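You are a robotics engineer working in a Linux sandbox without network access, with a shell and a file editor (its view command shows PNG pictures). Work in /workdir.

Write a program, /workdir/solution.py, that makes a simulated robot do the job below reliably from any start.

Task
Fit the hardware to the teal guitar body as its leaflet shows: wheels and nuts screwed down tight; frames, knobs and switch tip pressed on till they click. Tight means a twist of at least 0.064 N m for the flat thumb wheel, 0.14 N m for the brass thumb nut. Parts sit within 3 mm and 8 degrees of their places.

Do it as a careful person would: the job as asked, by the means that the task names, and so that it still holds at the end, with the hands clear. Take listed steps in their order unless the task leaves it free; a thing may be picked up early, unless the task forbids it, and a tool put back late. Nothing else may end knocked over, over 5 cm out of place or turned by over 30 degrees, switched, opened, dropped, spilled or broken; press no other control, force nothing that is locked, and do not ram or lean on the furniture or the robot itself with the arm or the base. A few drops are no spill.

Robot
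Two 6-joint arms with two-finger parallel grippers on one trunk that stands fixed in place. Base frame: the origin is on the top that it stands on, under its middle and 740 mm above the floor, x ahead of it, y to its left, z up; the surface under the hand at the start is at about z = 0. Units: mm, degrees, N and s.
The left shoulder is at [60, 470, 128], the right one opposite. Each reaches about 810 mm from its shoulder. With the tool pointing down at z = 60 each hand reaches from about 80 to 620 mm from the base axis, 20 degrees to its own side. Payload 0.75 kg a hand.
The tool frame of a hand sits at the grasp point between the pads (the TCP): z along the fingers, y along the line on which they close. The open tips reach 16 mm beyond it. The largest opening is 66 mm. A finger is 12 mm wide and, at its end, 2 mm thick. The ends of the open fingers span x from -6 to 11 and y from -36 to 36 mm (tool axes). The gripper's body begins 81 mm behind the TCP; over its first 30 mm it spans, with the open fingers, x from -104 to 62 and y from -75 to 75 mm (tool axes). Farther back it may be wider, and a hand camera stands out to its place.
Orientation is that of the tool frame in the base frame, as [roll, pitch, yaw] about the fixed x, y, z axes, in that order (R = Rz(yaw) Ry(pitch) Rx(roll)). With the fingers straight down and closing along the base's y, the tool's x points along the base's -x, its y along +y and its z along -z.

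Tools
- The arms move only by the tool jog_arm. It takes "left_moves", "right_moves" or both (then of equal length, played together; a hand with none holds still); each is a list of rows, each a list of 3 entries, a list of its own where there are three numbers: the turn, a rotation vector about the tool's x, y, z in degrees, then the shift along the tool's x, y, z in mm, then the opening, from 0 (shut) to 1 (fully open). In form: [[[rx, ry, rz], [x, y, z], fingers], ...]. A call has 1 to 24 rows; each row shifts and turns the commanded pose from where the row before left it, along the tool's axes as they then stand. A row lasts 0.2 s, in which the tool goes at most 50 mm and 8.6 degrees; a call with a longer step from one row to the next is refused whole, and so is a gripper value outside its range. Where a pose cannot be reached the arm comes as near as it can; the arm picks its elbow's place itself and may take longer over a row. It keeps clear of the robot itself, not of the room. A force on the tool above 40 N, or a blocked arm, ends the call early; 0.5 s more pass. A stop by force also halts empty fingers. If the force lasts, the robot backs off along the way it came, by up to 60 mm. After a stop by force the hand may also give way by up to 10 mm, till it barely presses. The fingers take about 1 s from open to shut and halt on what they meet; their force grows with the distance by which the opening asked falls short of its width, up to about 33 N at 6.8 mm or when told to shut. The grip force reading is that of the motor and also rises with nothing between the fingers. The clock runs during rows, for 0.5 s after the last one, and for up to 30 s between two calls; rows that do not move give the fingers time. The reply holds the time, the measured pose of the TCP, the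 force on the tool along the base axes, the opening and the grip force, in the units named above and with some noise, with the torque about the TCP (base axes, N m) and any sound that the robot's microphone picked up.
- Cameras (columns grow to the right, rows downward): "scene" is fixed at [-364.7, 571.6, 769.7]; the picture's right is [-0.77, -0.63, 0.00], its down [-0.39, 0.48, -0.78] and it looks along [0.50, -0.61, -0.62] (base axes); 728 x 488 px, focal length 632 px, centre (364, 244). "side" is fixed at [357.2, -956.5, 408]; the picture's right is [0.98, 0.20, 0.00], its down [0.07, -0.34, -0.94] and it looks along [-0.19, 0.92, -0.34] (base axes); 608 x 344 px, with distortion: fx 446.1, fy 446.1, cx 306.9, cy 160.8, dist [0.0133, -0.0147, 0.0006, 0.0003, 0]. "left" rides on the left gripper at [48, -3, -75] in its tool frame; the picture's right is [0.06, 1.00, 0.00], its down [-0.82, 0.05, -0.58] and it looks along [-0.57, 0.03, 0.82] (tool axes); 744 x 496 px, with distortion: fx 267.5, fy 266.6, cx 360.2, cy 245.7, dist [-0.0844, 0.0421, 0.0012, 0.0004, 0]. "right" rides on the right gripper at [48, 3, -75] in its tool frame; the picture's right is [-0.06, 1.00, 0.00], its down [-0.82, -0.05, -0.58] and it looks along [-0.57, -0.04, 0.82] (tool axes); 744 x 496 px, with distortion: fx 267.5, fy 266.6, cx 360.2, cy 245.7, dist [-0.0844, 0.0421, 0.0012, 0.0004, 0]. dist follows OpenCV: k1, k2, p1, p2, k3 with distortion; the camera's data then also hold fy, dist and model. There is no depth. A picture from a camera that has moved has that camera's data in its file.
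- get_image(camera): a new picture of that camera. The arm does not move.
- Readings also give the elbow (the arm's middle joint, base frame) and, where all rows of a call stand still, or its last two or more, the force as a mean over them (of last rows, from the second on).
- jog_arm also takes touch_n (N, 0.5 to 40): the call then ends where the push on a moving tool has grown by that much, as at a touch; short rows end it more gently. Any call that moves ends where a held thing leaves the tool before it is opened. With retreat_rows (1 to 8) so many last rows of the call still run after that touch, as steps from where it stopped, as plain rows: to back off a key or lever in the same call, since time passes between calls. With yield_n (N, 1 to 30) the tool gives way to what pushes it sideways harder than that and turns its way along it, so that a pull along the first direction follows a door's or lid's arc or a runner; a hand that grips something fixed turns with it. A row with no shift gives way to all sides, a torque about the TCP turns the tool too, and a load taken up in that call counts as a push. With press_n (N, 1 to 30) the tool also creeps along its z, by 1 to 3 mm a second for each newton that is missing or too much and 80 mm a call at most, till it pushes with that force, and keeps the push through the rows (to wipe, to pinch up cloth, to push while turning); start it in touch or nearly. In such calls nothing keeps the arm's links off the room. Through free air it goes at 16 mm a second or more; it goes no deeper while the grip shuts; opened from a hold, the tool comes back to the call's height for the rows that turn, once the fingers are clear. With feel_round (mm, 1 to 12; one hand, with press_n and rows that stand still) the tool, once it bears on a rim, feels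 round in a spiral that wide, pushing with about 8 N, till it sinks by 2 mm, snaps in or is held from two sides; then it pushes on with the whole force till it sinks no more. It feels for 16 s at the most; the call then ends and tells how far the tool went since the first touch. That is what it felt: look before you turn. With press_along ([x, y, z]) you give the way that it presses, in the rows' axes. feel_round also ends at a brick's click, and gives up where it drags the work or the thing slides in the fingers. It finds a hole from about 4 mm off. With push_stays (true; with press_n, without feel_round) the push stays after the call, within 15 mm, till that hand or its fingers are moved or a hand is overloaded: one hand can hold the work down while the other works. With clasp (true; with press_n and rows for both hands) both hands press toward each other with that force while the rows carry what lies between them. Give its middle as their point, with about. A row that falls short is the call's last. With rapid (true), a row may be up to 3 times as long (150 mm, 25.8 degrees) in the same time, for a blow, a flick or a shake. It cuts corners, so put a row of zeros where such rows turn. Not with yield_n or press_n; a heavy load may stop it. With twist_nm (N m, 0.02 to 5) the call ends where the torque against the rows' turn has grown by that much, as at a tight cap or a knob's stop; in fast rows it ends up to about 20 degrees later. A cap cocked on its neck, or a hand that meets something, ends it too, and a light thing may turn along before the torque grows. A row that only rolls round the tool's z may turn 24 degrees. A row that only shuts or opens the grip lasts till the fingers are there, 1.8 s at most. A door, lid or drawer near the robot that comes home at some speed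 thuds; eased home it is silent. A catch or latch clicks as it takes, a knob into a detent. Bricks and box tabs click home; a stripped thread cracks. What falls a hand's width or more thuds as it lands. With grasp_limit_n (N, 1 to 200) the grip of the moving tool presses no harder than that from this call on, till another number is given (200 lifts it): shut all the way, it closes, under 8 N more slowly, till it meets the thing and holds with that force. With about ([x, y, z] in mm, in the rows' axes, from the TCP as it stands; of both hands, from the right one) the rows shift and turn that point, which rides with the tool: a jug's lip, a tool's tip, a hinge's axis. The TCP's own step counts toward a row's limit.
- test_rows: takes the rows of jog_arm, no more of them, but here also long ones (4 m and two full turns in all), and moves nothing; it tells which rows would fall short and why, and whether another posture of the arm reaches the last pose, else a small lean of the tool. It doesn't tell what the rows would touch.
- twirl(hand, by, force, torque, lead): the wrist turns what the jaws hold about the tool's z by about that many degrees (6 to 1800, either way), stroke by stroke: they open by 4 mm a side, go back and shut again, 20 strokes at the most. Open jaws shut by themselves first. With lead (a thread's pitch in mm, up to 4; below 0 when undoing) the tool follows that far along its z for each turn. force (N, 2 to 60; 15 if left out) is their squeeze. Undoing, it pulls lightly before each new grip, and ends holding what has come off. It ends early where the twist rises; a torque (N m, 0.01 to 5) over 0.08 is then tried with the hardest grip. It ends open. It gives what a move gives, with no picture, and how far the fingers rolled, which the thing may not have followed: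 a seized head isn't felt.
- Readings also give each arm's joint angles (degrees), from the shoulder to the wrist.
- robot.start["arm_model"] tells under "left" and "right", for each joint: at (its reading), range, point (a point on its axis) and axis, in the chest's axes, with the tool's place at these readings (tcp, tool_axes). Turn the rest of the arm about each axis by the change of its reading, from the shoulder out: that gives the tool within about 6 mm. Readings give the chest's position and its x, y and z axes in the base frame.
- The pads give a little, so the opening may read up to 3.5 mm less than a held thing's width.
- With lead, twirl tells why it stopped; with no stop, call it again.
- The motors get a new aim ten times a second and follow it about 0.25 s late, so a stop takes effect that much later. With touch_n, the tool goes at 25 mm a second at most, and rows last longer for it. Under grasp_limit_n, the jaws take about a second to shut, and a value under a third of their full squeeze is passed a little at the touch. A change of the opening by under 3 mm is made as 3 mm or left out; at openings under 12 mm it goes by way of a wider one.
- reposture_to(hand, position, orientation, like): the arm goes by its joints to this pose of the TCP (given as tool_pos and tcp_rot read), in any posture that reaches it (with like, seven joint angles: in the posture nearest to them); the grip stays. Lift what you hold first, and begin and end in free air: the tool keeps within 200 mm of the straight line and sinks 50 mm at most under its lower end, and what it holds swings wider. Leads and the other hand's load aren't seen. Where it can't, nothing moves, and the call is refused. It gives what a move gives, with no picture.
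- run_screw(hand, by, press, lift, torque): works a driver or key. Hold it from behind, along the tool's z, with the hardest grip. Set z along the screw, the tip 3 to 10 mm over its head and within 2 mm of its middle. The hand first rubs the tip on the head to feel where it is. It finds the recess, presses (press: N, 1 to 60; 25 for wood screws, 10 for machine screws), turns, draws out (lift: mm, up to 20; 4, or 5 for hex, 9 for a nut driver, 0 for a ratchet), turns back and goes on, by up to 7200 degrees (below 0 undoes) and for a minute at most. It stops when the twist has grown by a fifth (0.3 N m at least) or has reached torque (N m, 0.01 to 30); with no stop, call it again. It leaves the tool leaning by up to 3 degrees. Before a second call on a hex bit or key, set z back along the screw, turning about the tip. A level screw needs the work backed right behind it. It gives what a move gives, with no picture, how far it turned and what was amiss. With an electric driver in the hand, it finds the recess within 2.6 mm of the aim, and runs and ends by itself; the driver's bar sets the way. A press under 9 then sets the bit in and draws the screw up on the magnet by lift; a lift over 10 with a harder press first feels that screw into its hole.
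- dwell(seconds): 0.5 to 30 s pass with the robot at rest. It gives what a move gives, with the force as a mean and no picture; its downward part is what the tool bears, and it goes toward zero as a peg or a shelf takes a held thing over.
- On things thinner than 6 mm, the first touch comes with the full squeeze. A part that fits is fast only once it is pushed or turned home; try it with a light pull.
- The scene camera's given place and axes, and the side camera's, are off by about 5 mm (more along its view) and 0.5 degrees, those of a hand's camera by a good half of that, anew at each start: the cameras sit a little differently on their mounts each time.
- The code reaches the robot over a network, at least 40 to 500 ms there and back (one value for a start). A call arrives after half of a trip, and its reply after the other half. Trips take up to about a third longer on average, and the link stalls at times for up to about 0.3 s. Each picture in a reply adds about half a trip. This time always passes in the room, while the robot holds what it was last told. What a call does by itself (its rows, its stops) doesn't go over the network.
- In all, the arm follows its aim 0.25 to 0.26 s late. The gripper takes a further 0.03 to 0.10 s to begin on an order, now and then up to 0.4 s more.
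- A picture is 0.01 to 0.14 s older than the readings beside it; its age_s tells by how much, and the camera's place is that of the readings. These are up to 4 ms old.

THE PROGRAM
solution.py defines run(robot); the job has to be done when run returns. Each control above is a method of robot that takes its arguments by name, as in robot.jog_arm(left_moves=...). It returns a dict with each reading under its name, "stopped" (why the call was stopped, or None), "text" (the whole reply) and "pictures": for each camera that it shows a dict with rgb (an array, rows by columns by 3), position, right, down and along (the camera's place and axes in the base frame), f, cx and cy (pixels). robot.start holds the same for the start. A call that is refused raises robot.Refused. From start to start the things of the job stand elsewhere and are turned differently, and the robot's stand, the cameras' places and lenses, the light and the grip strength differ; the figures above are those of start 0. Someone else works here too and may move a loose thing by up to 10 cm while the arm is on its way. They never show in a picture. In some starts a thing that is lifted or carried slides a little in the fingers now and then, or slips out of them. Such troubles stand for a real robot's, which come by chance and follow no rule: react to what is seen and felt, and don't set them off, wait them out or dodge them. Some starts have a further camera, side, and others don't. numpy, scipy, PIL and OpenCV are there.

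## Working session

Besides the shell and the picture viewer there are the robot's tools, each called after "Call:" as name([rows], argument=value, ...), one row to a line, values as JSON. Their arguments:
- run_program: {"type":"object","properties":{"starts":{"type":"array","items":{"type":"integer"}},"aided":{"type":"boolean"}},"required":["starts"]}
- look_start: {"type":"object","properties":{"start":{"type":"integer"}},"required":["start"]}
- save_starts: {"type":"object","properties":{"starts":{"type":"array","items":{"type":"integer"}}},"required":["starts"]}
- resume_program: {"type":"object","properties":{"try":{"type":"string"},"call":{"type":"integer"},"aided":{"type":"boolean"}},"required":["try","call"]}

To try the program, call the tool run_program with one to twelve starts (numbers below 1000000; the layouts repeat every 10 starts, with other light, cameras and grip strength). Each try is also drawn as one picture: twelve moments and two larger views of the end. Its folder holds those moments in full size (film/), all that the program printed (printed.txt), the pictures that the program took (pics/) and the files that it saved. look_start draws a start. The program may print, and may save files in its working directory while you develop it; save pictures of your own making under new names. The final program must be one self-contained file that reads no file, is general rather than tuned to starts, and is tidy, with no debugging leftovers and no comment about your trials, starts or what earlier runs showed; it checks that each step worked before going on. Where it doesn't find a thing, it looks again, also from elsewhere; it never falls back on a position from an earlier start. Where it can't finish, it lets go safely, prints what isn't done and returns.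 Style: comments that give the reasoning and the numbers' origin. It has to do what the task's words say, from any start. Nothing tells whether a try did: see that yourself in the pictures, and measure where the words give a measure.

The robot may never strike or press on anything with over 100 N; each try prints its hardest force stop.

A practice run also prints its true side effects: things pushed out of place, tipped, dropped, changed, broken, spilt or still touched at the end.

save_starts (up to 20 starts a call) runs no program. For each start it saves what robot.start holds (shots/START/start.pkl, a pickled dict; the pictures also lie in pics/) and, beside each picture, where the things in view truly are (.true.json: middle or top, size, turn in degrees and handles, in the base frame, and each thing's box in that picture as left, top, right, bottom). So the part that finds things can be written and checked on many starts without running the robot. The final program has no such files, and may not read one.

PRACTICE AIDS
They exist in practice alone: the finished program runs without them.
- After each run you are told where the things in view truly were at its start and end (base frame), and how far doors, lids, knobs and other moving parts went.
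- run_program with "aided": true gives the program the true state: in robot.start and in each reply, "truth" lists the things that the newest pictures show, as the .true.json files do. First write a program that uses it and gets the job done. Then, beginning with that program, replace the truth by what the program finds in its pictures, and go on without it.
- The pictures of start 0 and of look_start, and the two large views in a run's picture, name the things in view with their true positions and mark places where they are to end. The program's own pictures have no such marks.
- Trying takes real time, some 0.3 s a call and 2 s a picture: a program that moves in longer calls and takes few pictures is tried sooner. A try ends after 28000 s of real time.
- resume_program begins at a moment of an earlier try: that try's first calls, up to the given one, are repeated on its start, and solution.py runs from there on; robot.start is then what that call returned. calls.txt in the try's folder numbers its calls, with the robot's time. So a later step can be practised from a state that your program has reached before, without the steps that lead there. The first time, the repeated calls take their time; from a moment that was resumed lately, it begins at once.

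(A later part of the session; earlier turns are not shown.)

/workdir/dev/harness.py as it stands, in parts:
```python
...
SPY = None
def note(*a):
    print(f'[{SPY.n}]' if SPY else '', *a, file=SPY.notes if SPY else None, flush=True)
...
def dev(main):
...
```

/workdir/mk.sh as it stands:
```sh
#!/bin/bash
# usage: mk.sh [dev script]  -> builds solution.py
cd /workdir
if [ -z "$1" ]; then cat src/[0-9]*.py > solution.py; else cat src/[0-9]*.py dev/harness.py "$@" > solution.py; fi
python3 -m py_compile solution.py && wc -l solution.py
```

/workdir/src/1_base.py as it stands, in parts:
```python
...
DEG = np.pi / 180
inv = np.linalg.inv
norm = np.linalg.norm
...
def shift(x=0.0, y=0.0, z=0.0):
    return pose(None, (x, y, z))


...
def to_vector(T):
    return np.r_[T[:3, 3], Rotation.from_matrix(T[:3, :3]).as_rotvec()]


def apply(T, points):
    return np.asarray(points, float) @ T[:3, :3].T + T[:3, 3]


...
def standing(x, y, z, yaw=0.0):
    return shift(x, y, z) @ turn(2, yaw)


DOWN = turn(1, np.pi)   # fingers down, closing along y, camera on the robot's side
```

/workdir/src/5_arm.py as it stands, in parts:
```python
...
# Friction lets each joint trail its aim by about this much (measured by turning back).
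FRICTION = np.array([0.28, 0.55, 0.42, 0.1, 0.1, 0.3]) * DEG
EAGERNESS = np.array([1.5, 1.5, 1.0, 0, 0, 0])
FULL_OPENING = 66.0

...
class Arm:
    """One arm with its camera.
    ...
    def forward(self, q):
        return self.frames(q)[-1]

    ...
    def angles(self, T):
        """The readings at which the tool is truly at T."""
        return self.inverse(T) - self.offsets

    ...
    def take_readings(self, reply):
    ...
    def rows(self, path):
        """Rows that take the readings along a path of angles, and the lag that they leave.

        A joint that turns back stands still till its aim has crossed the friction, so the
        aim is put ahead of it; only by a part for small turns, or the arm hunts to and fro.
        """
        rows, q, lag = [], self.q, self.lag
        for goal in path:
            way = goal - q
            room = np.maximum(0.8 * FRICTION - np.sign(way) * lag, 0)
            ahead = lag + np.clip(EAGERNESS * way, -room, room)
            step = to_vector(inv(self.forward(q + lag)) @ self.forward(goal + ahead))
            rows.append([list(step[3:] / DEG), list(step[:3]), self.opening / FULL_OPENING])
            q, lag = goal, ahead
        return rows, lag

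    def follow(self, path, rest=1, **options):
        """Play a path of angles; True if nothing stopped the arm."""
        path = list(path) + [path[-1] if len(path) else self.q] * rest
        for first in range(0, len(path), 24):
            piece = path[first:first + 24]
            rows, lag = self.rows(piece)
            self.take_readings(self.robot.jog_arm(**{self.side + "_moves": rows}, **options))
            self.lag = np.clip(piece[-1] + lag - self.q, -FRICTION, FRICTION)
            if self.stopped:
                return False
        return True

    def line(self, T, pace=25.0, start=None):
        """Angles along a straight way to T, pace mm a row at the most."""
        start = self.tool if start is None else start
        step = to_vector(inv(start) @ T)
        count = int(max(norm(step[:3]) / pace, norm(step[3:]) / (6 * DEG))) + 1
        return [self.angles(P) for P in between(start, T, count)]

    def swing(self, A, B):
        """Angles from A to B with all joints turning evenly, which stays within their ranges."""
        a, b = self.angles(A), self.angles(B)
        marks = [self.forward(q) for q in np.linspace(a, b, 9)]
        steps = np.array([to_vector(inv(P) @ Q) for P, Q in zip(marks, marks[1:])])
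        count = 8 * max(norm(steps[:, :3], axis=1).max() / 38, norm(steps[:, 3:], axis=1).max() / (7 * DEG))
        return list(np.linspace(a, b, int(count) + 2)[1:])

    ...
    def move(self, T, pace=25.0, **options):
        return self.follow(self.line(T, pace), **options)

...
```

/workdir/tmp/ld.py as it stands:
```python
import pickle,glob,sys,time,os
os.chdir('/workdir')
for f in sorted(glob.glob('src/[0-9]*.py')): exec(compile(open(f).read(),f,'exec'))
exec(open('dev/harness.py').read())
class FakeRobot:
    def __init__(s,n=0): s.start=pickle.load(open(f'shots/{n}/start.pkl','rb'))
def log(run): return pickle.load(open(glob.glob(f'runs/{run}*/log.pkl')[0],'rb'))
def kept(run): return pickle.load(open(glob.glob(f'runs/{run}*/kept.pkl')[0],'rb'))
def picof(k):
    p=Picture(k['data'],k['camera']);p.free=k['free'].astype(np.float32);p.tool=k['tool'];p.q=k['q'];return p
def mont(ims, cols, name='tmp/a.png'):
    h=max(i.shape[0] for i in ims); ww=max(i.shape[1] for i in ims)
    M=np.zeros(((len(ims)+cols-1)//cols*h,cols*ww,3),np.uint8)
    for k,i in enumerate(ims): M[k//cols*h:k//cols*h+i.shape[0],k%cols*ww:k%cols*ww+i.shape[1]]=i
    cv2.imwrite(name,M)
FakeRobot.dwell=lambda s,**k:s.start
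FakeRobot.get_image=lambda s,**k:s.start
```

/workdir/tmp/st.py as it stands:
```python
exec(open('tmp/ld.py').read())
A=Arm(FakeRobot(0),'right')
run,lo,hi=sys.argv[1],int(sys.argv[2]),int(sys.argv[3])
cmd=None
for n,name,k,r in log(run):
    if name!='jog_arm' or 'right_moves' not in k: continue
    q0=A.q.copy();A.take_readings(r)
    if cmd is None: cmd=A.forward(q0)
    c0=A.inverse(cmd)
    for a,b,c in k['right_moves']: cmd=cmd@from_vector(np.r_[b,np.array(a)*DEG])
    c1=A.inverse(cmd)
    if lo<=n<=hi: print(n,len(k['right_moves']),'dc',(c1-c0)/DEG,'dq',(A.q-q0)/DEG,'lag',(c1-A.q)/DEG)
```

```bash
cd /workdir && cat > dev/x6.py <<'E'
def raw(arm, offs, rest=1):
    """offs: list of commanded joint offsets relative to the present command"""
    base = arm.q + arm.lag; prev = base; rows = []
    for o in list(offs) + [offs[-1]] * rest:
        step = to_vector(inv(arm.forward(prev)) @ arm.forward(base + o)); prev = base + o
        rows.append([list(step[3:] / DEG), list(step[:3]), 1.0])
    arm.take_readings(SPY.jog_arm(**{arm.side + '_moves': rows}))
    arm.lag = np.clip(prev - arm.q, -2 * FRICTION, 2 * FRICTION)
def err(arm, T): return norm(apply(arm.tool, (0, 0, 14)) - apply(T, (0, 0, 14)))
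FD = np.array([0.3, 0.55, 0.5, 0.3, 0.3, 0.3]) * DEG
def main(robot):
    R = Arm(robot, 'right'); rng = np.random.default_rng(1)
    targets = [standing(rng.uniform(250, 450), rng.uniform(-400, -100), rng.uniform(100, 130), rng.uniform(0, 1.2)) @ DOWN for _ in range(8)]
    for name in ('s0', 's1', 's2', 'd1', 'd2', 'd3'):
        E = []
        for T in targets:
            R.follow(R.swing(R.tool, shift(z=15) @ T) + R.line(T, 8, shift(z=15) @ T), rest=3)
            e = [err(R, T)]
            for k in range(4):
                way = R.angles(T) - R.q
                if name == 's0': R.follow([R.angles(T)], 1)
                elif name == 's1': R.follow([R.angles(T)], 4)
                elif name == 's2': R.follow([R.q + 0.6 * way], 3)
                else:
                    amps = {'d1': np.linspace(2.4, 0.8, 9), 'd2': np.repeat(np.linspace(1.8, 0.8, 6), 1), 'd3': np.linspace(3.2, 0.8, 12)}[name]
                    hold = 2 if name == 'd2' else 1
                    c = way - (R.lag if k == 0 else 0)
                    raw(R, [c + a * (-1) ** i * FD for i, a in enumerate(amps) for _ in range(hold)] + [c], 2)
                e.append(err(R, T))
            E.append(e)
        E = np.array(E); note(name, 'mean', E.mean(0), 'max', E.max(0))
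run = dev(main)
E
./mk.sh dev/common.py dev/x6.py
```

```text
911 solution.py
```

Call:
run_program(starts=[0], aided=true)

```text
start 0: the program ran to its end; ended at 473 s after 204 calls; force stops 0; side effects: none; picture: runs/012_start0/film.png
truly, at the start (base frame, mm): silver pickup middle [85.0, 195.0, 17.0], turned 68.0 degrees; black pickup middle [299.0, 231.0, 17.0], turned -29.0 degrees; silver bridge middle [535.0, -346.0, 7.0], turned 93.0 degrees; black tailpiece middle [77.0, -309.0, 6.0], turned -106.0 degrees; black switch ring middle [432.0, 236.0, 16.0], turned -91.0 degrees; white pickguard middle [432.0, 341.0, 16.0], turned -91.0 degrees; cream pickup frame middle [195.0, 278.0, 5.0], turned -61.0 degrees; cream pickup frame middle [315.0, 328.0, 5.0], turned -68.0 degrees; flat thumb wheel middle [363.0, -298.0, 15.0], turned -94.0 degrees; brass thumb nut middle [266.0, -422.0, 6.0], turned -98.0 degrees; flat thumb wheel middle [418.0, -302.0, 15.0], turned -94.0 degrees; brass thumb nut middle [332.0, -426.0, 12.0], turned 137.0 degrees; gold guitar knob middle [191.0, -454.0, 8.0], turned -104.0 degrees; gold guitar knob middle [245.0, -258.0, 8.0], turned -179.0 degrees; black guitar knob middle [138.0, -103.0, 8.0], turned 57.0 degrees; black guitar knob middle [520.0, -270.0, 8.0], turned 73.0 degrees
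truly, at the end (base frame, mm): silver pickup middle [85.0, 195.0, 17.0], turned 68.0 degrees; black pickup middle [299.0, 231.0, 17.0], turned -29.0 degrees; silver bridge middle [535.0, -346.0, 7.0], turned 93.0 degrees; black tailpiece middle [77.0, -309.0, 6.0], turned -106.0 degrees; black switch ring middle [432.0, 236.0, 16.0], turned -91.0 degrees; white pickguard middle [432.0, 341.0, 16.0], turned -91.0 degrees; cream pickup frame middle [195.0, 278.0, 5.0], turned -61.0 degrees; cream pickup frame middle [315.0, 328.0, 5.0], turned -68.0 degrees; flat thumb wheel middle [363.0, -298.0, 15.0], turned -94.0 degrees; brass thumb nut middle [266.0, -422.0, 6.0], turned -98.0 degrees; flat thumb wheel middle [418.0, -302.0, 15.0], turned -94.0 degrees; brass thumb nut middle [332.0, -426.0, 12.0], turned 137.0 degrees; gold guitar knob middle [191.0, -454.0, 8.0], turned -104.0 degrees; gold guitar knob middle [245.0, -258.0, 8.0], turned -179.0 degrees; black guitar knob middle [138.0, -103.0, 8.0], turned 57.0 degrees; black guitar knob middle [520.0, -270.0, 8.0], turned 73.0 degrees
7, in main
    raw(R, [c + a * (-1) ** i * FD for i, a in enumerate(amps) for _ in range(hold)] + [c], 2)
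    ~~~^^^^^^^^^^^^^^^^^^^^^^^^^^^^^^^^^^^^^^^^^^^^^^^^^^^^^^^^^^^^^^^^^^^^^^^^^^^^^^^^^^^^^^^
  File "solution.py", line 886, in raw
    arm.take_readings(SPY.jog_arm(**{arm.side + '_moves': rows}))
                      ~~~~~~~~~~~^^^^^^^^^^^^^^^^^^^^^^^^^^^^^^^
  File "solution.py", line 754, in g
    try: r = f(**k)
             ~^^^^^
           ~~~~~~~~~~~~^^
Refused: row 2 steps farther than a row can; nothing moved
```

```bash
cd /workdir && cat runs/012*/notes.txt | cut -c1-300 | tail -20
```

```text
  File "solution.py", line 791, in run
    try: main(SPY)
         ~~~~^^^^^
  File "solution.py", line 907, in main
    raw(R, [c + a * (-1) ** i * FD for i, a in enumerate(amps) for _ in range(hold)] + [c], 2)
    ~~~^^^^^^^^^^^^^^^^^^^^^^^^^^^^^^^^^^^^^^^^^^^^^^^^^^^^^^^^^^^^^^^^^^^^^^^^^^^^^^^^^^^^^^^
  File "solution.py", line 886, in raw
    arm.take_readings(SPY.jog_arm(**{arm.side + '_moves': rows}))
                      ~~~~~~~~~~~^^^^^^^^^^^^^^^^^^^^^^^^^^^^^^^
  File "solution.py", line 754, in g
    try: r = f(**k)
             ~^^^^^
           ~~~~~~~~~~~~^^
Refused: row 2 steps farther than a row can; nothing moved

[204] real 114 cpu 1
```

```bash
cd /workdir && grep mean runs/012*/notes.txt; sed -i "s/for name in ('s0', 's1', 's2', 'd1', 'd2', 'd3')/for name in ('d2', 'd3', 'd4')/; s/'d3': np.linspace(3.2, 0.8, 12)}/'d3': np.linspace(1.8, 0.8, 12), 'd4': np.linspace(2.0, 1.0, 6)}/" dev/x6.py; ./mk.sh dev/common.py dev/x6.py
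```

```text
[42] s0 mean [1.99 2.01 2.26 1.75 1.32] max [3.14 3.3  3.13 2.55 2.1 ]
[82] s1 mean [1.71 1.37 1.89 1.98 1.9 ] max [2.96 2.22 3.7  3.33 3.04]
[122] s2 mean [1.36 2.11 2.49 2.07 1.64] max [2.23 4.21 4.86 3.08 2.29]
[162] d1 mean [3.12 5.02 1.55 1.06 1.18] max [6.84 7.95 2.85 1.75 2.33]
[202] d2 mean [4.53 4.75 1.17 1.46 1.09] max [5.7  6.74 2.11 2.48 1.79]
911 solution.py
```

```bash
cd /workdir && python3 tmp/st.py 012 43 67 | sed 's/  */ /g'; python3 tmp/st.py 012 163 177| sed 's/  */ /g'; cat dev/x3.py dev/x2.py | head -60
```

```text
43 14 dc [ -7.82 8.16 -8.55 -0.02 1.45 -65.18] dq [ -7.89 6.89 -8.86 0.17 1.41 -65.13] lag [-0.22 -0.08 0.79 0.42 -0.6 -0.43]
44 5 dc [ 0.37 0.26 0.13 -0.34 0.04 0.01] dq [ 0.03 0.25 0.23 -0.05 -0.29 -0.16] lag [ 0.12 -0.08 0.69 0.13 -0.27 -0.26]
45 5 dc [ 0.11 0. -0.17 -0.28 0.32 0.17] dq [-0.04 0.07 0.03 -0.43 0.31 0.07] lag [ 0.27 -0.15 0.49 0.28 -0.26 -0.17]
46 5 dc [ 0.16 -0.18 -0.22 0.15 0.01 0.09] dq [ 0.22 -0.02 0.03 0.03 -0.11 0.22] lag [ 0.21 -0.31 0.24 0.41 -0.14 -0.29]
47 5 dc [-0.17 -0.13 -0.27 0.13 0.12 -0.13] dq [-0.06 0. -0.04 0.15 0.28 -0.3 ] lag [ 0.1 -0.44 0.01 0.39 -0.31 -0.12]
48 11 dc [-13.03 -26.08 32.68 0.1 -5.89 24.49] dq [-12.51 -26.76 32.24 0.14 -6.12 24.64] lag [-0.42 0.24 0.45 0.36 -0.07 -0.27]
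49 5 dc [-0.05 0.34 -0.37 -0.16 0.18 0.07] dq [-0.13 0.2 -0.01 0.02 -0.1 -0.04] lag [-0.34 0.37 0.09 0.18 0.2 -0.16]
50 5 dc [ 0.2 0.13 -0.3 -0.17 0.28 0.11] dq [ 0.01 0.12 0.03 -0.07 0.07 0.03] lag [-0.15 0.39 -0.24 0.08 0.41 -0.08]
51 5 dc [ 0.19 0.02 -0.21 -0.1 0.21 0.08] dq [ 0.04 0.19 -0.08 0. 0.49 0.04] lag [-0.01 0.21 -0.37 -0.03 0.13 -0.04]
52 5 dc [ 0.07 -0.44 -0.14 -0.1 -0.28 0.03] dq [-0.02 -0.02 -0.43 -0.28 0.09 0.08] lag [ 0.09 -0.21 -0.08 0.15 -0.24 -0.09]
53 9 dc [-23.77 -1.19 2.99 0.28 -1.03 -32.32] dq [-23.4 -1.84 2.8 0.54 -1.48 -32.1 ] lag [-0.28 0.44 0.11 -0.11 0.21 -0.31]
54 5 dc [ 0.28 -0. -0.29 -0.36 0.44 -0.15] dq [ 0.01 0.19 0.03 -0.19 0.46 -0.22] lag [-0.01 0.25 -0.21 -0.29 0.19 -0.24]
55 5 dc [ 0.17 -0.48 -0.35 -0.17 -0.02 0.06] dq [-0.04 -0.04 -0.03 -0.14 0.13 -0.08] lag [ 0.19 -0.19 -0.54 -0.32 0.03 -0.09]
56 5 dc [ 0.14 -0.37 -0.14 -0.03 -0.15 0.15] dq [ 0.17 0.02 -0.09 -0.06 -0.07 0.09] lag [ 0.16 -0.59 -0.59 -0.29 -0.05 -0.04]
57 5 dc [-0.08 -0.17 -0.06 0.03 -0.09 0.06] dq [-0.01 -0. -0.37 0.06 -0.04 -0.03] lag [ 0.09 -0.76 -0.28 -0.32 -0.1 0.05]
58 12 dc [ 35.65 17.45 -17.3 -0.24 1.57 41.61] dq [ 35.71 16.61 -18.16 -0.81 1.68 41.69] lag [ 0.03 0.08 0.58 0.25 -0.21 -0.03]
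59 5 dc [-0.45 -0.14 0.06 0.77 -0.04 -0.29] dq [-0.1 0.12 -0.03 0.51 0.06 -0.08] lag [-0.32 -0.18 0.67 0.52 -0.31 -0.24]
60 5 dc [-0.14 -0.43 0.09 0.27 -0.1 -0.21] dq [-0.02 -0.01 0.05 0.2 -0.11 0.01] lag [-0.43 -0.61 0.7 0.58 -0.31 -0.45]
61 5 dc [-0.11 -0.3 0.03 0.07 0.01 -0.22] dq [-0.19 -0.05 0.31 0.1 -0.3 -0.23] lag [-0.35 -0.87 0.43 0.55 -0.01 -0.44]
62 5 dc [ 0.2 -0.12 -0.55 -0.04 0.3 0.01] dq [-0.01 -0.04 -0.04 0.04 0.49 -0.02] lag [-0.15 -0.95 -0.08 0.48 -0.2 -0.41]
63 9 dc [ -8.94 -18.32 25.06 -0.02 -5.48 4.3 ] dq [ -8.73 -19.49 24.49 0.13 -5.58 4.31] lag [-0.36 0.23 0.48 0.32 -0.09 -0.41]
64 5 dc [ 0.13 0.15 -0.25 -0.2 0.05 0.1 ] dq [ 0.04 0.26 0.02 -0.01 -0.06 0.04] lag [-0.27 0.12 0.22 0.13 0.01 -0.35]
65 5 dc [ 0.04 -0.27 -0.28 -0.19 0.1 0.06] dq [-0.02 -0.02 0.04 -0.45 0.04 0.07] lag [-0.21 -0.12 -0.11 0.4 0.07 -0.36]
66 5 dc [ 0.08 -0.21 -0.19 0.26 0.06 -0.01] dq [-0.02 0.03 -0.08 0.35 0.02 -0.07] lag [-0.11 -0.37 -0.22 0.31 0.11 -0.31]
67 5 dc [ 0.13 -0.29 -0.11 -0.09 0.04 0.05] dq [ 0.04 -0.05 -0.12 0.01 -0.06 0.04] lag [-0.03 -0.61 -0.21 0.21 0.21 -0.3 ]
163 14 dc [ -8.12 8.26 -7.98 0.04 1.28 -65.37] dq [ -8.03 7.56 -8.76 0.18 1.49 -65.07] lag [-0.23 -0.47 1.37 0.42 -0.85 -0.5 ]
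164 15 dc [ 0.22 -0.45 -0.33 -0.2 0. 0.06] dq [ 0.01 0.21 0.14 -0.31 -0.02 -0.21] lag [-0.01 -1.14 0.9 0.54 -0.83 -0.23]
165 15 dc [ 0.04 -0.53 -0.38 0.17 -0.08 -0.03] dq [-0.02 -0.48 -0.43 0.19 -0.59 -0.07] lag [ 0.04 -1.19 0.95 0.51 -0.31 -0.18]
166 15 dc [ 0.06 -0.04 0.04 -0.03 0.51 0.05] dq [ 0.06 -0.15 0.11 0.02 0.76 0.15] lag [ 0.05 -1.08 0.87 0.46 -0.56 -0.29]
167 15 dc [ 0. 0.11 -0.08 -0.05 -0.25 -0.11] dq [ 0.06 0.19 -0.27 -0.12 -0.27 -0.21] lag [-0.01 -1.17 1.06 0.53 -0.55 -0.19]
168 11 dc [-13.09 -25.34 32.5 0.03 -5.41 24.4 ] dq [-12.7 -26.4 32.65 0.18 -5.54 24.54] lag [-0.4 -0.1 0.92 0.38 -0.42 -0.33]
169 15 dc [ 0.22 -0.45 -0.34 -0.15 -0.12 -0.01] dq [-0.03 -0.09 0.1 -0.12 -0.09 0.01] lag [-0.14 -0.46 0.48 0.35 -0.45 -0.35]
170 15 dc [ 0.12 0.03 -0.41 0.02 -0.13 0.08] dq [ 0.08 -0.03 -0.37 0.08 -0.32 -0.05] lag [-0.11 -0.4 0.44 0.29 -0.26 -0.22]
171 15 dc [ 0.04 0.06 -0.04 -0.07 0.19 0.13] dq [ 0.23 0.18 -0.09 -0.24 0.35 0.41] lag [-0.3 -0.52 0.49 0.46 -0.42 -0.51]
172 15 dc [-0.19 -0.12 0.04 0.17 -0.16 -0.29] dq [-0.25 -0.02 0.02 0.3 -0.15 -0.46] lag [-0.24 -0.61 0.51 0.33 -0.43 -0.34]
173 9 dc [-23.75 -1. 2.97 -0.2 -0.66 -32.24] dq [-23.32 -1.91 2.91 0.1 -0.78 -31.66] lag [-0.67 0.3 0.57 0.04 -0.3 -0.92]
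174 15 dc [ 0.22 -0.43 -0.33 -0.11 0.11 -0.09] dq [-0.2 0.35 -0.1 -0. -0.25 -0.8 ] lag [-0.25 -0.49 0.34 -0.06 0.06 -0.22]
175 15 dc [ 0.24 -0.23 -0.43 -0.21 0.36 0.42] dq [ 0.39 -0.3 -0.37 -0.16 0.5 0.44] lag [-0.39 -0.43 0.29 -0.12 -0.08 -0.24]
176 15 dc [-0.14 0.07 -0.06 -0.06 -0.14 -0.02] dq [-0.3 0.14 -0.1 -0.14 0.01 -0.15] lag [-0.23 -0.5 0.33 -0.04 -0.23 -0.11]
177 15 dc [ 0.16 -0.08 0.04 0.09 -0.15 0.13] dq [ 0.12 -0.29 0.04 0.2 -0.21 0.14] lag [-0.19 -0.28 0.33 -0.15 -0.18 -0.12]
def main(robot):
    (L, R), S = setup(robot)
    T = truths(robot)
    T['tip'] = [standing(215, -325, 0)]
    for arm, names in ((R, [('flat thumb wheel', 0), ('brass thumb nut', 0), ('gold guitar knob', 1), ('black guitar knob', 1), ('silver bridge', 0), ('black tailpiece', 0), ('tip', 0)]),
                       (L, [('silver pickup', 0), ('black pickup', 0), ('cream pickup frame', 1), ('black switch ring', 0), ('white pickguard', 0)])):
        for name, i in names:
            P = T[name][i]; k = 0
            big = name.split()[-1] in ('bridge', 'tailpiece', 'pickup', 'frame', 'pickguard')
            for yaw, pitch in ((0, 0), (50, -10), (100, 0), (140, 10), (-50, 0), (-100, -15), (-140, 0), (180, 0), (20, -25)):
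                V = aim(P[:3, 3] + (0, 0, 10), yaw * DEG, 165 if big else 140, pitch * DEG)
                if not arm.allows([shift(z=40) @ V, V]): continue
                if P[0, 3] > 480 and abs(yaw) > 60 and abs(yaw) < 150: continue
                travel(arm, V, 110 if k == 0 else 85); k += 1
                keep(arm.look(), name, P=P)
            note(name, k)
        home(arm)
run = dev(main)
def main(robot):
    arm = Arm(robot, 'right')
    cmd = [arm.tool]
    def play(poses, rest=1, **k):
        rows = []
        for P in poses:
            s = to_vector(inv(cmd[0]) @ P); rows.append([list(s[3:] / DEG), list(s[:3]), 1.0]); cmd[0] = P
        rows += [[[0, 0, 0], [0, 0, 0], 1.0]] * rest
        arm.take_readings(robot.jog_arm(right_moves=rows, **k))
    def rep(tag, T): note(tag, arm.tool[:3, 3] - T[:3, 3], (arm.q - arm.inverse(T)) / DEG)
    for base in (standing(370, -110, 85, 1.0) @ DOWN, standing(250, -190, 85, 0.3) @ DOWN):
        play(between(cmd[0], base, 14))
        back = np.array([0.9, -1.9, -1.2, .5, 3.1, 0.9]) * DEG
        def come(T, n=3, rest=1):
            A = arm.forward(arm.inverse(T) + back)
            play([A, A] + between(A, T, n), rest)
        for i in range(3): come(base); rep('repeat', base)
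        for i in range(2): come(base, rest=4); rep('repeat rest4', base)
        for i in range(2): come(base, 6); rep('repeat slow', base)
        for ax in (0, 1):
            for d in (.2, .4, .7, 1., 2., -.5):
                T = shift(*(np.eye(3)[ax] * d)) @ base; come(T); rep(f'off {ax} {d}', T)
        come(base)
        for i in range(1, 11):
            T = shift(z=-i * .7) @ base; play([T]); rep(f'down {i*.7:.1f}', T)
        come(base)
        for i in range(1, 5):
            T = shift(z=-i * 3) @ base; play([T]); rep(f'down {i*3}', T)
        come(base)
        for i in range(1, 4):
            T = shift(z=-i * 4) @ base; play(between(cmd[0], T, 4), touch_n=10); rep(f'down touch {i*4}', T)
        come(base)
        for i in range(1, 13):
            T = shift(x=i * .4) @ base; play([T]); rep(f'x {i*.4:.1f}', T)
run = dev(main)
```

```bash
cd /workdir && cat > dev/x6.py <<'E'
def raw(arm, offs, rest=1):
    base = arm.q + arm.lag; prev = base; rows = []
    for o in list(offs) + [offs[-1]] * rest:
        step = to_vector(inv(arm.forward(prev)) @ arm.forward(base + o)); prev = base + o
        rows.append([list(step[3:] / DEG), list(step[:3]), 1.0])
    arm.take_readings(SPY.jog_arm(**{arm.side + '_moves': rows}))
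    arm.lag = np.clip(prev - arm.q, -FRICTION, FRICTION)
def err(arm, T): return norm(apply(arm.tool, (0, 0, 14)) - apply(T, (0, 0, 14)))
FD = np.array([0.3, 0.55, 0.5, 0.3, 0.3, 0.3]) * DEG
def main(robot):
    R = Arm(robot, 'right'); rng = np.random.default_rng(1)
    targets = [standing(rng.uniform(250, 480), rng.uniform(-400, -100), rng.uniform(100, 130), rng.uniform(0, 1.2)) @ DOWN for _ in range(8)]
    for name in ('r1', 'r1s', 'r1b', 'r2', 'st'):
        E = []
        for T in targets:
            if name == 'st':
                R.follow(R.swing(R.tool, shift(z=45) @ T) + R.line(shift(z=28) @ T, 8, shift(z=45) @ T), rest=1); e = [err(R, shift(z=28) @ T)]
                for z in (21, 14, 7, 0):
                    R.move(shift(z=z) @ T); e.append(err(R, shift(z=z) @ T))
                E.append(e); continue
            R.follow(R.swing(R.tool, shift(z=15) @ T) + R.line(T, 8, shift(z=15) @ T), rest=1)
            e = [err(R, T)]
            up = R.angles(shift(z=8) @ T) - R.angles(T); sg = np.where(np.abs(up) > 0.1 * DEG, np.sign(up), 1)
            for k in range(4):
                way = R.angles(T) - R.q
                if name == 'r2': R.follow(R.line(shift(z=10) @ T) * 2 + R.line(T, 5, shift(z=10) @ T), 1)
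                else:
                    back = sg * (np.maximum(np.abs(up), (1.0 if name == 'r1b' else 0.5) * DEG) + 2 * FD)
                    c = way - (R.lag + sg * FD if k == 0 else 0)
                    if k > 1: c *= .7
                    n = 1 if name != 'r1s' else 4
                    raw(R, [c + back] * 2 + [c + back * (1 - (i + 1) / n) for i in range(n)], 1)
                e.append(err(R, T))
            E.append(e)
        E = np.array(E); note(name, 'mean', E.mean(0), 'max', E.max(0))
run = dev(main)
E
./mk.sh dev/common.py dev/x6.py
```

```text
915 solution.py
```

Call:
run_program(starts=[0])

```text
start 0: the program ran to its end; ended at 359 s after 202 calls; force stops 0; side effects: none; picture: runs/013_start0/film.png
truly, at the start (base frame, mm): silver pickup middle [85.0, 195.0, 17.0], turned 68.0 degrees; black pickup middle [299.0, 231.0, 17.0], turned -29.0 degrees; silver bridge middle [535.0, -346.0, 7.0], turned 93.0 degrees; black tailpiece middle [77.0, -309.0, 6.0], turned -106.0 degrees; black switch ring middle [432.0, 236.0, 16.0], turned -91.0 degrees; white pickguard middle [432.0, 341.0, 16.0], turned -91.0 degrees; cream pickup frame middle [195.0, 278.0, 5.0], turned -61.0 degrees; cream pickup frame middle [315.0, 328.0, 5.0], turned -68.0 degrees; flat thumb wheel middle [363.0, -298.0, 15.0], turned -94.0 degrees; brass thumb nut middle [266.0, -422.0, 6.0], turned -98.0 degrees; flat thumb wheel middle [418.0, -302.0, 15.0], turned -94.0 degrees; brass thumb nut middle [332.0, -426.0, 12.0], turned 137.0 degrees; gold guitar knob middle [191.0, -454.0, 8.0], turned -104.0 degrees; gold guitar knob middle [245.0, -258.0, 8.0], turned -179.0 degrees; black guitar knob middle [138.0, -103.0, 8.0], turned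 57.0 degrees; black guitar knob middle [520.0, -270.0, 8.0], turned 73.0 degrees
truly, at the end (base frame, mm): silver pickup middle [85.0, 195.0, 17.0], turned 68.0 degrees; black pickup middle [299.0, 231.0, 17.0], turned -29.0 degrees; silver bridge middle [535.0, -346.0, 7.0], turned 93.0 degrees; black tailpiece middle [77.0, -309.0, 6.0], turned -106.0 degrees; black switch ring middle [432.0, 236.0, 16.0], turned -91.0 degrees; white pickguard middle [432.0, 341.0, 16.0], turned -91.0 degrees; cream pickup frame middle [195.0, 278.0, 5.0], turned -61.0 degrees; cream pickup frame middle [315.0, 328.0, 5.0], turned -68.0 degrees; flat thumb wheel middle [363.0, -298.0, 15.0], turned -94.0 degrees; brass thumb nut middle [266.0, -422.0, 6.0], turned -98.0 degrees; flat thumb wheel middle [418.0, -302.0, 15.0], turned -94.0 degrees; brass thumb nut middle [332.0, -426.0, 12.0], turned 137.0 degrees; gold guitar knob middle [191.0, -454.0, 8.0], turned -104.0 degrees; gold guitar knob middle [245.0, -258.0, 8.0], turned -179.0 degrees; black guitar knob middle [138.0, -103.0, 8.0], turned 57.0 degrees; black guitar knob middle [520.0, -270.0, 8.0], turned 73.0 degrees
```

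```bash
cd /workdir && cat runs/013*/notes.txt | cut -c1-300 | tail -20;  python3 tmp/st.py 013 3 22 | sed 's/  */ /g'
```

```text
[42] r1 mean [5.56 6.24 1.1  1.45 1.11] max [7.89 7.98 1.81 3.66 2.22]
[82] r1s mean [6.2  7.49 1.02 0.95 1.12] max [ 8.98 10.8   1.97  1.97  3.26]
[122] r1b mean [7.06 8.43 0.89 1.16 0.93] max [10.79 12.07  1.35  1.84  1.91]
[162] r2 mean [6.44 6.52 6.55 5.87 5.3 ] max [10.17 10.25  9.91  8.18  7.57]
[202] st mean [4.6  2.8  2.94 3.37 3.08] max [6.4  4.07 4.14 5.24 5.23]
[202] real 92 cpu 1
3 13 dc [ 20.72 35.11 -2.78 -0.03 -32.45 -44.64] dq [ 20.58 34.93 -3.19 -0.33 -31.99 -44.26] lag [ 0.14 0.18 0.42 0.3 -0.47 -0.37]
4 4 dc [-0.52 0.11 0.22 -0.1 -0.69 -0.35] dq [-0.26 0.24 0.26 0.05 -0.69 -0.37] lag [-0.11 0.05 0.38 0.14 -0.46 -0.35]
5 4 dc [ 0.21 -0.55 -0.1 0.24 0.2 0.03] dq [ 0.21 -0.53 -0.28 0.2 0.14 0.16] lag [-0.12 0.03 0.56 0.18 -0.41 -0.48]
6 4 dc [ 0. -0.01 0.12 0.03 0.04 -0.09] dq [-0. -0.13 0.14 -0.13 0.06 -0.47] lag [-0.11 0.16 0.55 0.34 -0.43 -0.1 ]
7 4 dc [ 0. 0.09 0.02 0.12 -0. 0.24] dq [ 0.06 0.32 -0.32 0.34 0.3 0.48] lag [-0.17 -0.08 0.89 0.12 -0.73 -0.34]
8 9 dc [-12.34 -26.45 34.02 -0.14 -7.12 24.72] dq [-12.29 -26.92 34.63 -0.26 -7.74 24.39] lag [-0.22 0.39 0.28 0.24 -0.11 -0.01]
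9 4 dc [-0.08 0.11 0.08 -0.2 0.31 -0.14] dq [ 0.04 0.08 0.05 -0.01 0.48 0.15] lag [-0.34 0.42 0.31 0.05 -0.27 -0.3 ]
10 4 dc [ 0.07 -0.31 -0.65 0.1 0.24 0.3 ] dq [ 0.09 -0.47 -0.58 0.07 0.13 0.47] lag [-0.36 0.58 0.23 0.08 -0.16 -0.47]
11 4 dc [-0.01 0.12 -0.05 0.02 0.08 -0.12] dq [-0.18 0.36 -0.22 0.05 0.15 -0.29] lag [-0.2 0.34 0.4 0.06 -0.24 -0.29]
12 4 dc [ 0.11 -0.14 0.1 -0.01 -0.03 0.09] dq [ 0.24 -0.3 0.25 -0.05 -0.25 0.16] lag [-0.34 0.5 0.25 0.09 -0.02 -0.36]
13 7 dc [-23.15 0.19 0.95 -0.2 -0.26 -31.88] dq [-23.25 0.28 0.76 0.14 0.18 -32.29] lag [-0.24 0.4 0.44 -0.25 -0.46 0.05]
14 4 dc [-0.07 0.11 0.16 -0.31 -0.66 -0.23] dq [-0.15 0.09 0.16 -0.14 -0.96 -0.11] lag [-0.16 0.43 0.45 -0.42 -0.16 -0.08]
15 4 dc [ 0.25 -0.42 -0.4 0.04 0.5 0.43] dq [ 0.27 -0.24 -0.56 0. 0.8 0.77] lag [-0.19 0.25 0.62 -0.39 -0.47 -0.42]
16 4 dc [-0.02 -0.12 0.11 0.02 -0.21 -0.24] dq [-0.1 -0.15 0.38 0.03 -0.54 -0.71] lag [-0.11 0.27 0.35 -0.39 -0.13 0.05]
17 4 dc [ 0.05 -0.02 -0.15 0. 0.17 0.26] dq [ 0.08 -0.15 -0.13 0.04 0.19 0.47] lag [-0.14 0.4 0.33 -0.44 -0.15 -0.15]
18 10 dc [ 35.5 15.27 -16.07 0.27 1.67 40.86] dq [ 35.1 15.45 -16.22 -0.4 1.81 40.33] lag [ 0.26 0.23 0.49 0.23 -0.29 0.38]
19 4 dc [-0.52 0.11 0.17 -0.05 -0.38 -0.05] dq [-0.18 0.1 0.12 -0.03 -0.31 0.43] lag [-0.08 0.24 0.53 0.21 -0.36 -0.09]
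20 4 dc [ 0.23 -0.44 -0.74 0.38 0.33 0.13] dq [ 0.44 -0.26 -0.85 0.35 0.48 0.53] lag [-0.29 0.05 0.65 0.25 -0.51 -0.49]
21 4 dc [-0.15 -0.12 0.08 0.02 -0.11 -0.28] dq [-0.35 -0.14 -0. 0.03 -0.08 -0.36] lag [-0.09 0.07 0.73 0.23 -0.54 -0.41]
22 4 dc [ 0.1 -0.02 0.08 0. -0.05 -0.03] dq [ 0.33 -0.26 0.43 -0.07 -0.36 -0.05] lag [-0.32 0.31 0.37 0.3 -0.23 -0.39]
```

```bash
cd /workdir && python3 - <<'E'
import re
s=open('src/5_arm.py').read()
s=s.replace("""FRICTION = np.array([0.28, 0.55, 0.42, 0.1, 0.1, 0.3]) * DEG
EAGERNESS = np.array([1.5, 1.5, 1.0, 0, 0, 0])
""","""FRICTION = np.array([0.24, 0.44, 0.38, 0.15, 0.2, 0.2]) * DEG
EAGERNESS = 2.0
""")
s=s.replace("""            way = goal - q
            room = np.maximum(0.8 * FRICTION - np.sign(way) * lag, 0)
            ahead = lag + np.clip(EAGERNESS * way, -room, room)
""","""            ahead = np.clip(lag + EAGERNESS * (goal - q), -FRICTION, FRICTION)
""")
s=s.replace("""            self.lag = np.clip(piece[-1] + lag - self.q, -FRICTION, FRICTION)
""","""            # What a sliding joint misses is sag; a resting one has taken it up as lag.
            resting = np.clip(piece[-1] + lag - self.q, -FRICTION, FRICTION)
            self.lag = np.where(np.abs(lag) < FRICTION, resting, lag)
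""")
open('src/5_arm.py','w').write(s)
E
cat > dev/x6.py <<'E'
def err(arm, T): return norm(apply(arm.tool, (0, 0, 14)) - apply(T, (0, 0, 14)))
def main(robot):
    global EAGERNESS
    R = Arm(robot, 'right'); rng = np.random.default_rng(1)
    targets = [standing(rng.uniform(250, 480), rng.uniform(-400, -100), rng.uniform(100, 130), rng.uniform(0, 1.2)) @ DOWN for _ in range(8)]
    for name, EAGERNESS in (('st', 2), ('st', 1), ('st', 5), ('r2', 2), ('r2', 5), ('s0', 2), ('s0', 1)):
        E = []
        for T in targets:
            if name == 'st':
                R.follow(R.swing(R.tool, shift(z=45) @ T) + R.line(shift(z=28) @ T, 8, shift(z=45) @ T), rest=1); e = [err(R, shift(z=28) @ T)]
                for z in (21, 14, 7, 0):
                    R.move(shift(z=z) @ T); e.append(err(R, shift(z=z) @ T))
                E.append(e); continue
            R.follow(R.swing(R.tool, shift(z=15) @ T) + R.line(T, 8, shift(z=15) @ T), rest=1)
            e = [err(R, T)]
            for k in range(4):
                if name == 'r2': R.follow(R.line(shift(z=8) @ T) * 2 + R.line(T, 5, shift(z=8) @ T), 1)
                else: R.move(T)
                e.append(err(R, T))
            E.append(e)
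        E = np.array(E); note(name, EAGERNESS, 'mean', E.mean(0), 'max', E.max(0))
run = dev(main)
E
./mk.sh dev/common.py dev/x6.py
```

```text
901 solution.py
```

Call:
run_program(starts=[0], aided=true)

```text
start 0: the program ran to its end; ended at 428 s after 282 calls; force stops 0; side effects: none; picture: runs/014_start0/film.png
truly, at the start (base frame, mm): silver pickup middle [85.0, 195.0, 17.0], turned 68.0 degrees; black pickup middle [299.0, 231.0, 17.0], turned -29.0 degrees; silver bridge middle [535.0, -346.0, 7.0], turned 93.0 degrees; black tailpiece middle [77.0, -309.0, 6.0], turned -106.0 degrees; black switch ring middle [432.0, 236.0, 16.0], turned -91.0 degrees; white pickguard middle [432.0, 341.0, 16.0], turned -91.0 degrees; cream pickup frame middle [195.0, 278.0, 5.0], turned -61.0 degrees; cream pickup frame middle [315.0, 328.0, 5.0], turned -68.0 degrees; flat thumb wheel middle [363.0, -298.0, 15.0], turned -94.0 degrees; brass thumb nut middle [266.0, -422.0, 6.0], turned -98.0 degrees; flat thumb wheel middle [418.0, -302.0, 15.0], turned -94.0 degrees; brass thumb nut middle [332.0, -426.0, 12.0], turned 137.0 degrees; gold guitar knob middle [191.0, -454.0, 8.0], turned -104.0 degrees; gold guitar knob middle [245.0, -258.0, 8.0], turned -179.0 degrees; black guitar knob middle [138.0, -103.0, 8.0], turned 57.0 degrees; black guitar knob middle [520.0, -270.0, 8.0], turned 73.0 degrees
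truly, at the end (base frame, mm): silver pickup middle [85.0, 195.0, 17.0], turned 68.0 degrees; black pickup middle [299.0, 231.0, 17.0], turned -29.0 degrees; silver bridge middle [535.0, -346.0, 7.0], turned 93.0 degrees; black tailpiece middle [77.0, -309.0, 6.0], turned -106.0 degrees; black switch ring middle [432.0, 236.0, 16.0], turned -91.0 degrees; white pickguard middle [432.0, 341.0, 16.0], turned -91.0 degrees; cream pickup frame middle [195.0, 278.0, 5.0], turned -61.0 degrees; cream pickup frame middle [315.0, 328.0, 5.0], turned -68.0 degrees; flat thumb wheel middle [363.0, -298.0, 15.0], turned -94.0 degrees; brass thumb nut middle [266.0, -422.0, 6.0], turned -98.0 degrees; flat thumb wheel middle [418.0, -302.0, 15.0], turned -94.0 degrees; brass thumb nut middle [332.0, -426.0, 12.0], turned 137.0 degrees; gold guitar knob middle [191.0, -454.0, 8.0], turned -104.0 degrees; gold guitar knob middle [245.0, -258.0, 8.0], turned -179.0 degrees; black guitar knob middle [138.0, -103.0, 8.0], turned 57.0 degrees; black guitar knob middle [520.0, -270.0, 8.0], turned 73.0 degrees
```

```bash
cd /workdir && cat runs/014*/notes.txt | cut -c1-300 | tail -20
```

```text
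[42] st 2 mean [1.78 1.37 0.99 1.01 0.81] max [2.39 3.84 2.34 3.28 1.55]
[82] st 1 mean [1.51 1.38 1.17 1.47 0.96] max [2.16 2.41 1.88 2.86 1.69]
[122] st 5 mean [1.95 1.92 0.86 0.91 0.86] max [2.87 4.98 1.97 2.24 1.29]
[162] r2 2 mean [1.94 1.79 1.38 1.01 1.07] max [2.89 2.91 3.   2.09 2.24]
[202] r2 5 mean [2.18 1.6  1.08 1.22 1.57] max [3.73 3.2  1.8  3.03 3.73]
[242] s0 2 mean [1.69 2.55 1.89 1.89 1.24] max [3.67 4.36 2.46 3.51 2.08]
[282] s0 1 mean [2.22 2.12 2.69 1.65 1.35] max [4.89 4.18 5.39 2.57 3.07]
[282] real 104 cpu 1
```

```bash
cd /workdir && python3 - <<'E'
exec(open('tmp/ld.py').read())
import json
for n in range(10):
    th={}
    for f in glob.glob(f'shots/{n}/pics/*.true.json'):
        for t in json.load(open(f))['things']: th[(t['name'],*t['centre'])]=t
    ab={'silver pickup':'Ps','black pickup':'Pb','silver bridge':'Br','black tailpiece':'Tl','black switch ring':'Ri','white pickguard':'Gd','cream pickup frame':'Fr','flat thumb wheel':'Wh','brass thumb nut':'Nu','gold guitar knob':'Kg','black guitar knob':'Kb'}
    print(n,' '.join('%s(%d,%d%s)'%(ab.get(t['name'],t['name']),*t['centre'][:2],(',%d°'%t['yaw'] if ab.get(t['name']) in 'PsPbBrTlGdFr' else '')) for t in sorted(th.values(),key=lambda t:ab.get(t['name']))))
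E
```

```text
0 Br(535,-346,93°) Fr(195,278,-61°) Fr(315,328,-68°) Gd(432,341,-91°) Kb(138,-103) Kb(520,-270) Kg(191,-454) Kg(245,-258) Nu(266,-422) Nu(332,-426) Pb(299,231,-29°) Ps(85,195,68°) Ri(432,236) Tl(77,-309,-106°) Wh(363,-298) Wh(418,-302)
1 Br(135,-21,168°) Fr(558,315,170°) Fr(294,336,-142°) Gd(449,345,-90°) Kb(133,-267) Kb(521,-364) Kg(604,-350) Kg(47,-192) Nu(544,-247) Nu(72,-254) Pb(203,268,-9°) Ps(317,229,-28°) Ri(450,240) Tl(255,-274,-74°) Wh(355,-311) Wh(410,-313)
2 Br(71,-316,-71°) Fr(109,-3,-113°) Fr(276,237,-67°) Gd(490,356,-88°) Kb(545,-349) Kb(183,-383) Kg(520,-454) Kg(136,-186) Nu(328,-373) Nu(180,-263) Pb(390,264,2°) Ps(120,267,-97°) Ri(496,251) Tl(250,-329,-86°) Wh(365,-305) Wh(420,-305)
3 Br(537,-322,-69°) Fr(345,242,-91°) Fr(566,279,84°) Gd(438,340,-93°) Kb(9,-281) Kb(36,-175) Kg(133,-142) Kg(291,-302) Nu(283,-399) Nu(231,-453) Pb(259,302,-7°) Ps(136,221,-84°) Ri(434,235) Tl(242,-353,-96°) Wh(365,-305) Wh(420,-305)
4 Br(294,-290,-63°) Fr(354,309,6°) Fr(218,280,65°) Gd(524,362,-116°) Kb(312,-416) Kb(152,-317) Kg(118,-204) Kg(45,-307) Nu(206,-387) Nu(437,-433) Pb(263,373,-59°) Ps(112,203,78°) Ri(479,267) Tl(552,-360,5°) Wh(381,-333) Wh(436,-333)
5 Br(131,-138,157°) Fr(585,360,-134°) Fr(147,273,6°) Gd(433,333,-88°) Kb(213,-268) Kb(261,-317) Kg(221,-373) Kg(154,-292) Nu(333,-442) Nu(523,-179) Pb(317,393,-52°) Ps(330,239,-125°) Ri(438,228) Tl(515,-398,144°) Wh(365,-305) Wh(420,-305)
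6 Br(89,-123,156°) Fr(113,111,-130°) Fr(69,235,-50°) Gd(411,333,-116°) Kb(27,-316) Kb(267,-354) Kg(155,-223) Kg(285,-445) Nu(516,-291) Nu(556,-419) Pb(566,329,13°) Ps(227,369,91°) Ri(367,238) Tl(322,-268,-101°) Wh(362,-347) Wh(416,-339)
7 Br(254,-284,-100°) Fr(352,229,-86°) Fr(336,323,-174°) Gd(463,366,-96°) Kb(151,-120) Kb(189,-380) Kg(546,-351) Kg(268,-444) Nu(72,-223) Nu(423,-446) Pb(29,142,-146°) Ps(244,285,-107°) Ri(453,262) Tl(256,-332,-89°) Wh(377,-333) Wh(432,-324)
8 Br(249,-443,172°) Fr(262,274,-91°) Fr(375,327,6°) Gd(467,361,-63°) Kb(172,-267) Kb(63,-291) Kg(27,-160) Kg(124,-153) Nu(519,-317) Nu(384,-447) Pb(95,297,-166°) Ps(96,89,-127°) Ri(516,269) Tl(247,-293,143°) Wh(332,-317) Wh(387,-314)
9 Br(501,-380,24°) Fr(289,255,94°) Fr(240,384,112°) Gd(540,356,-111°) Kb(478,-459) Kb(140,-280) Kg(257,-292) Kg(303,-266) Nu(319,-426) Nu(387,-266) Pb(87,90,-35°) Ps(64,274,21°) Ri(504,258) Tl(116,-132,70°) Wh(334,-330) Wh(389,-333)
```

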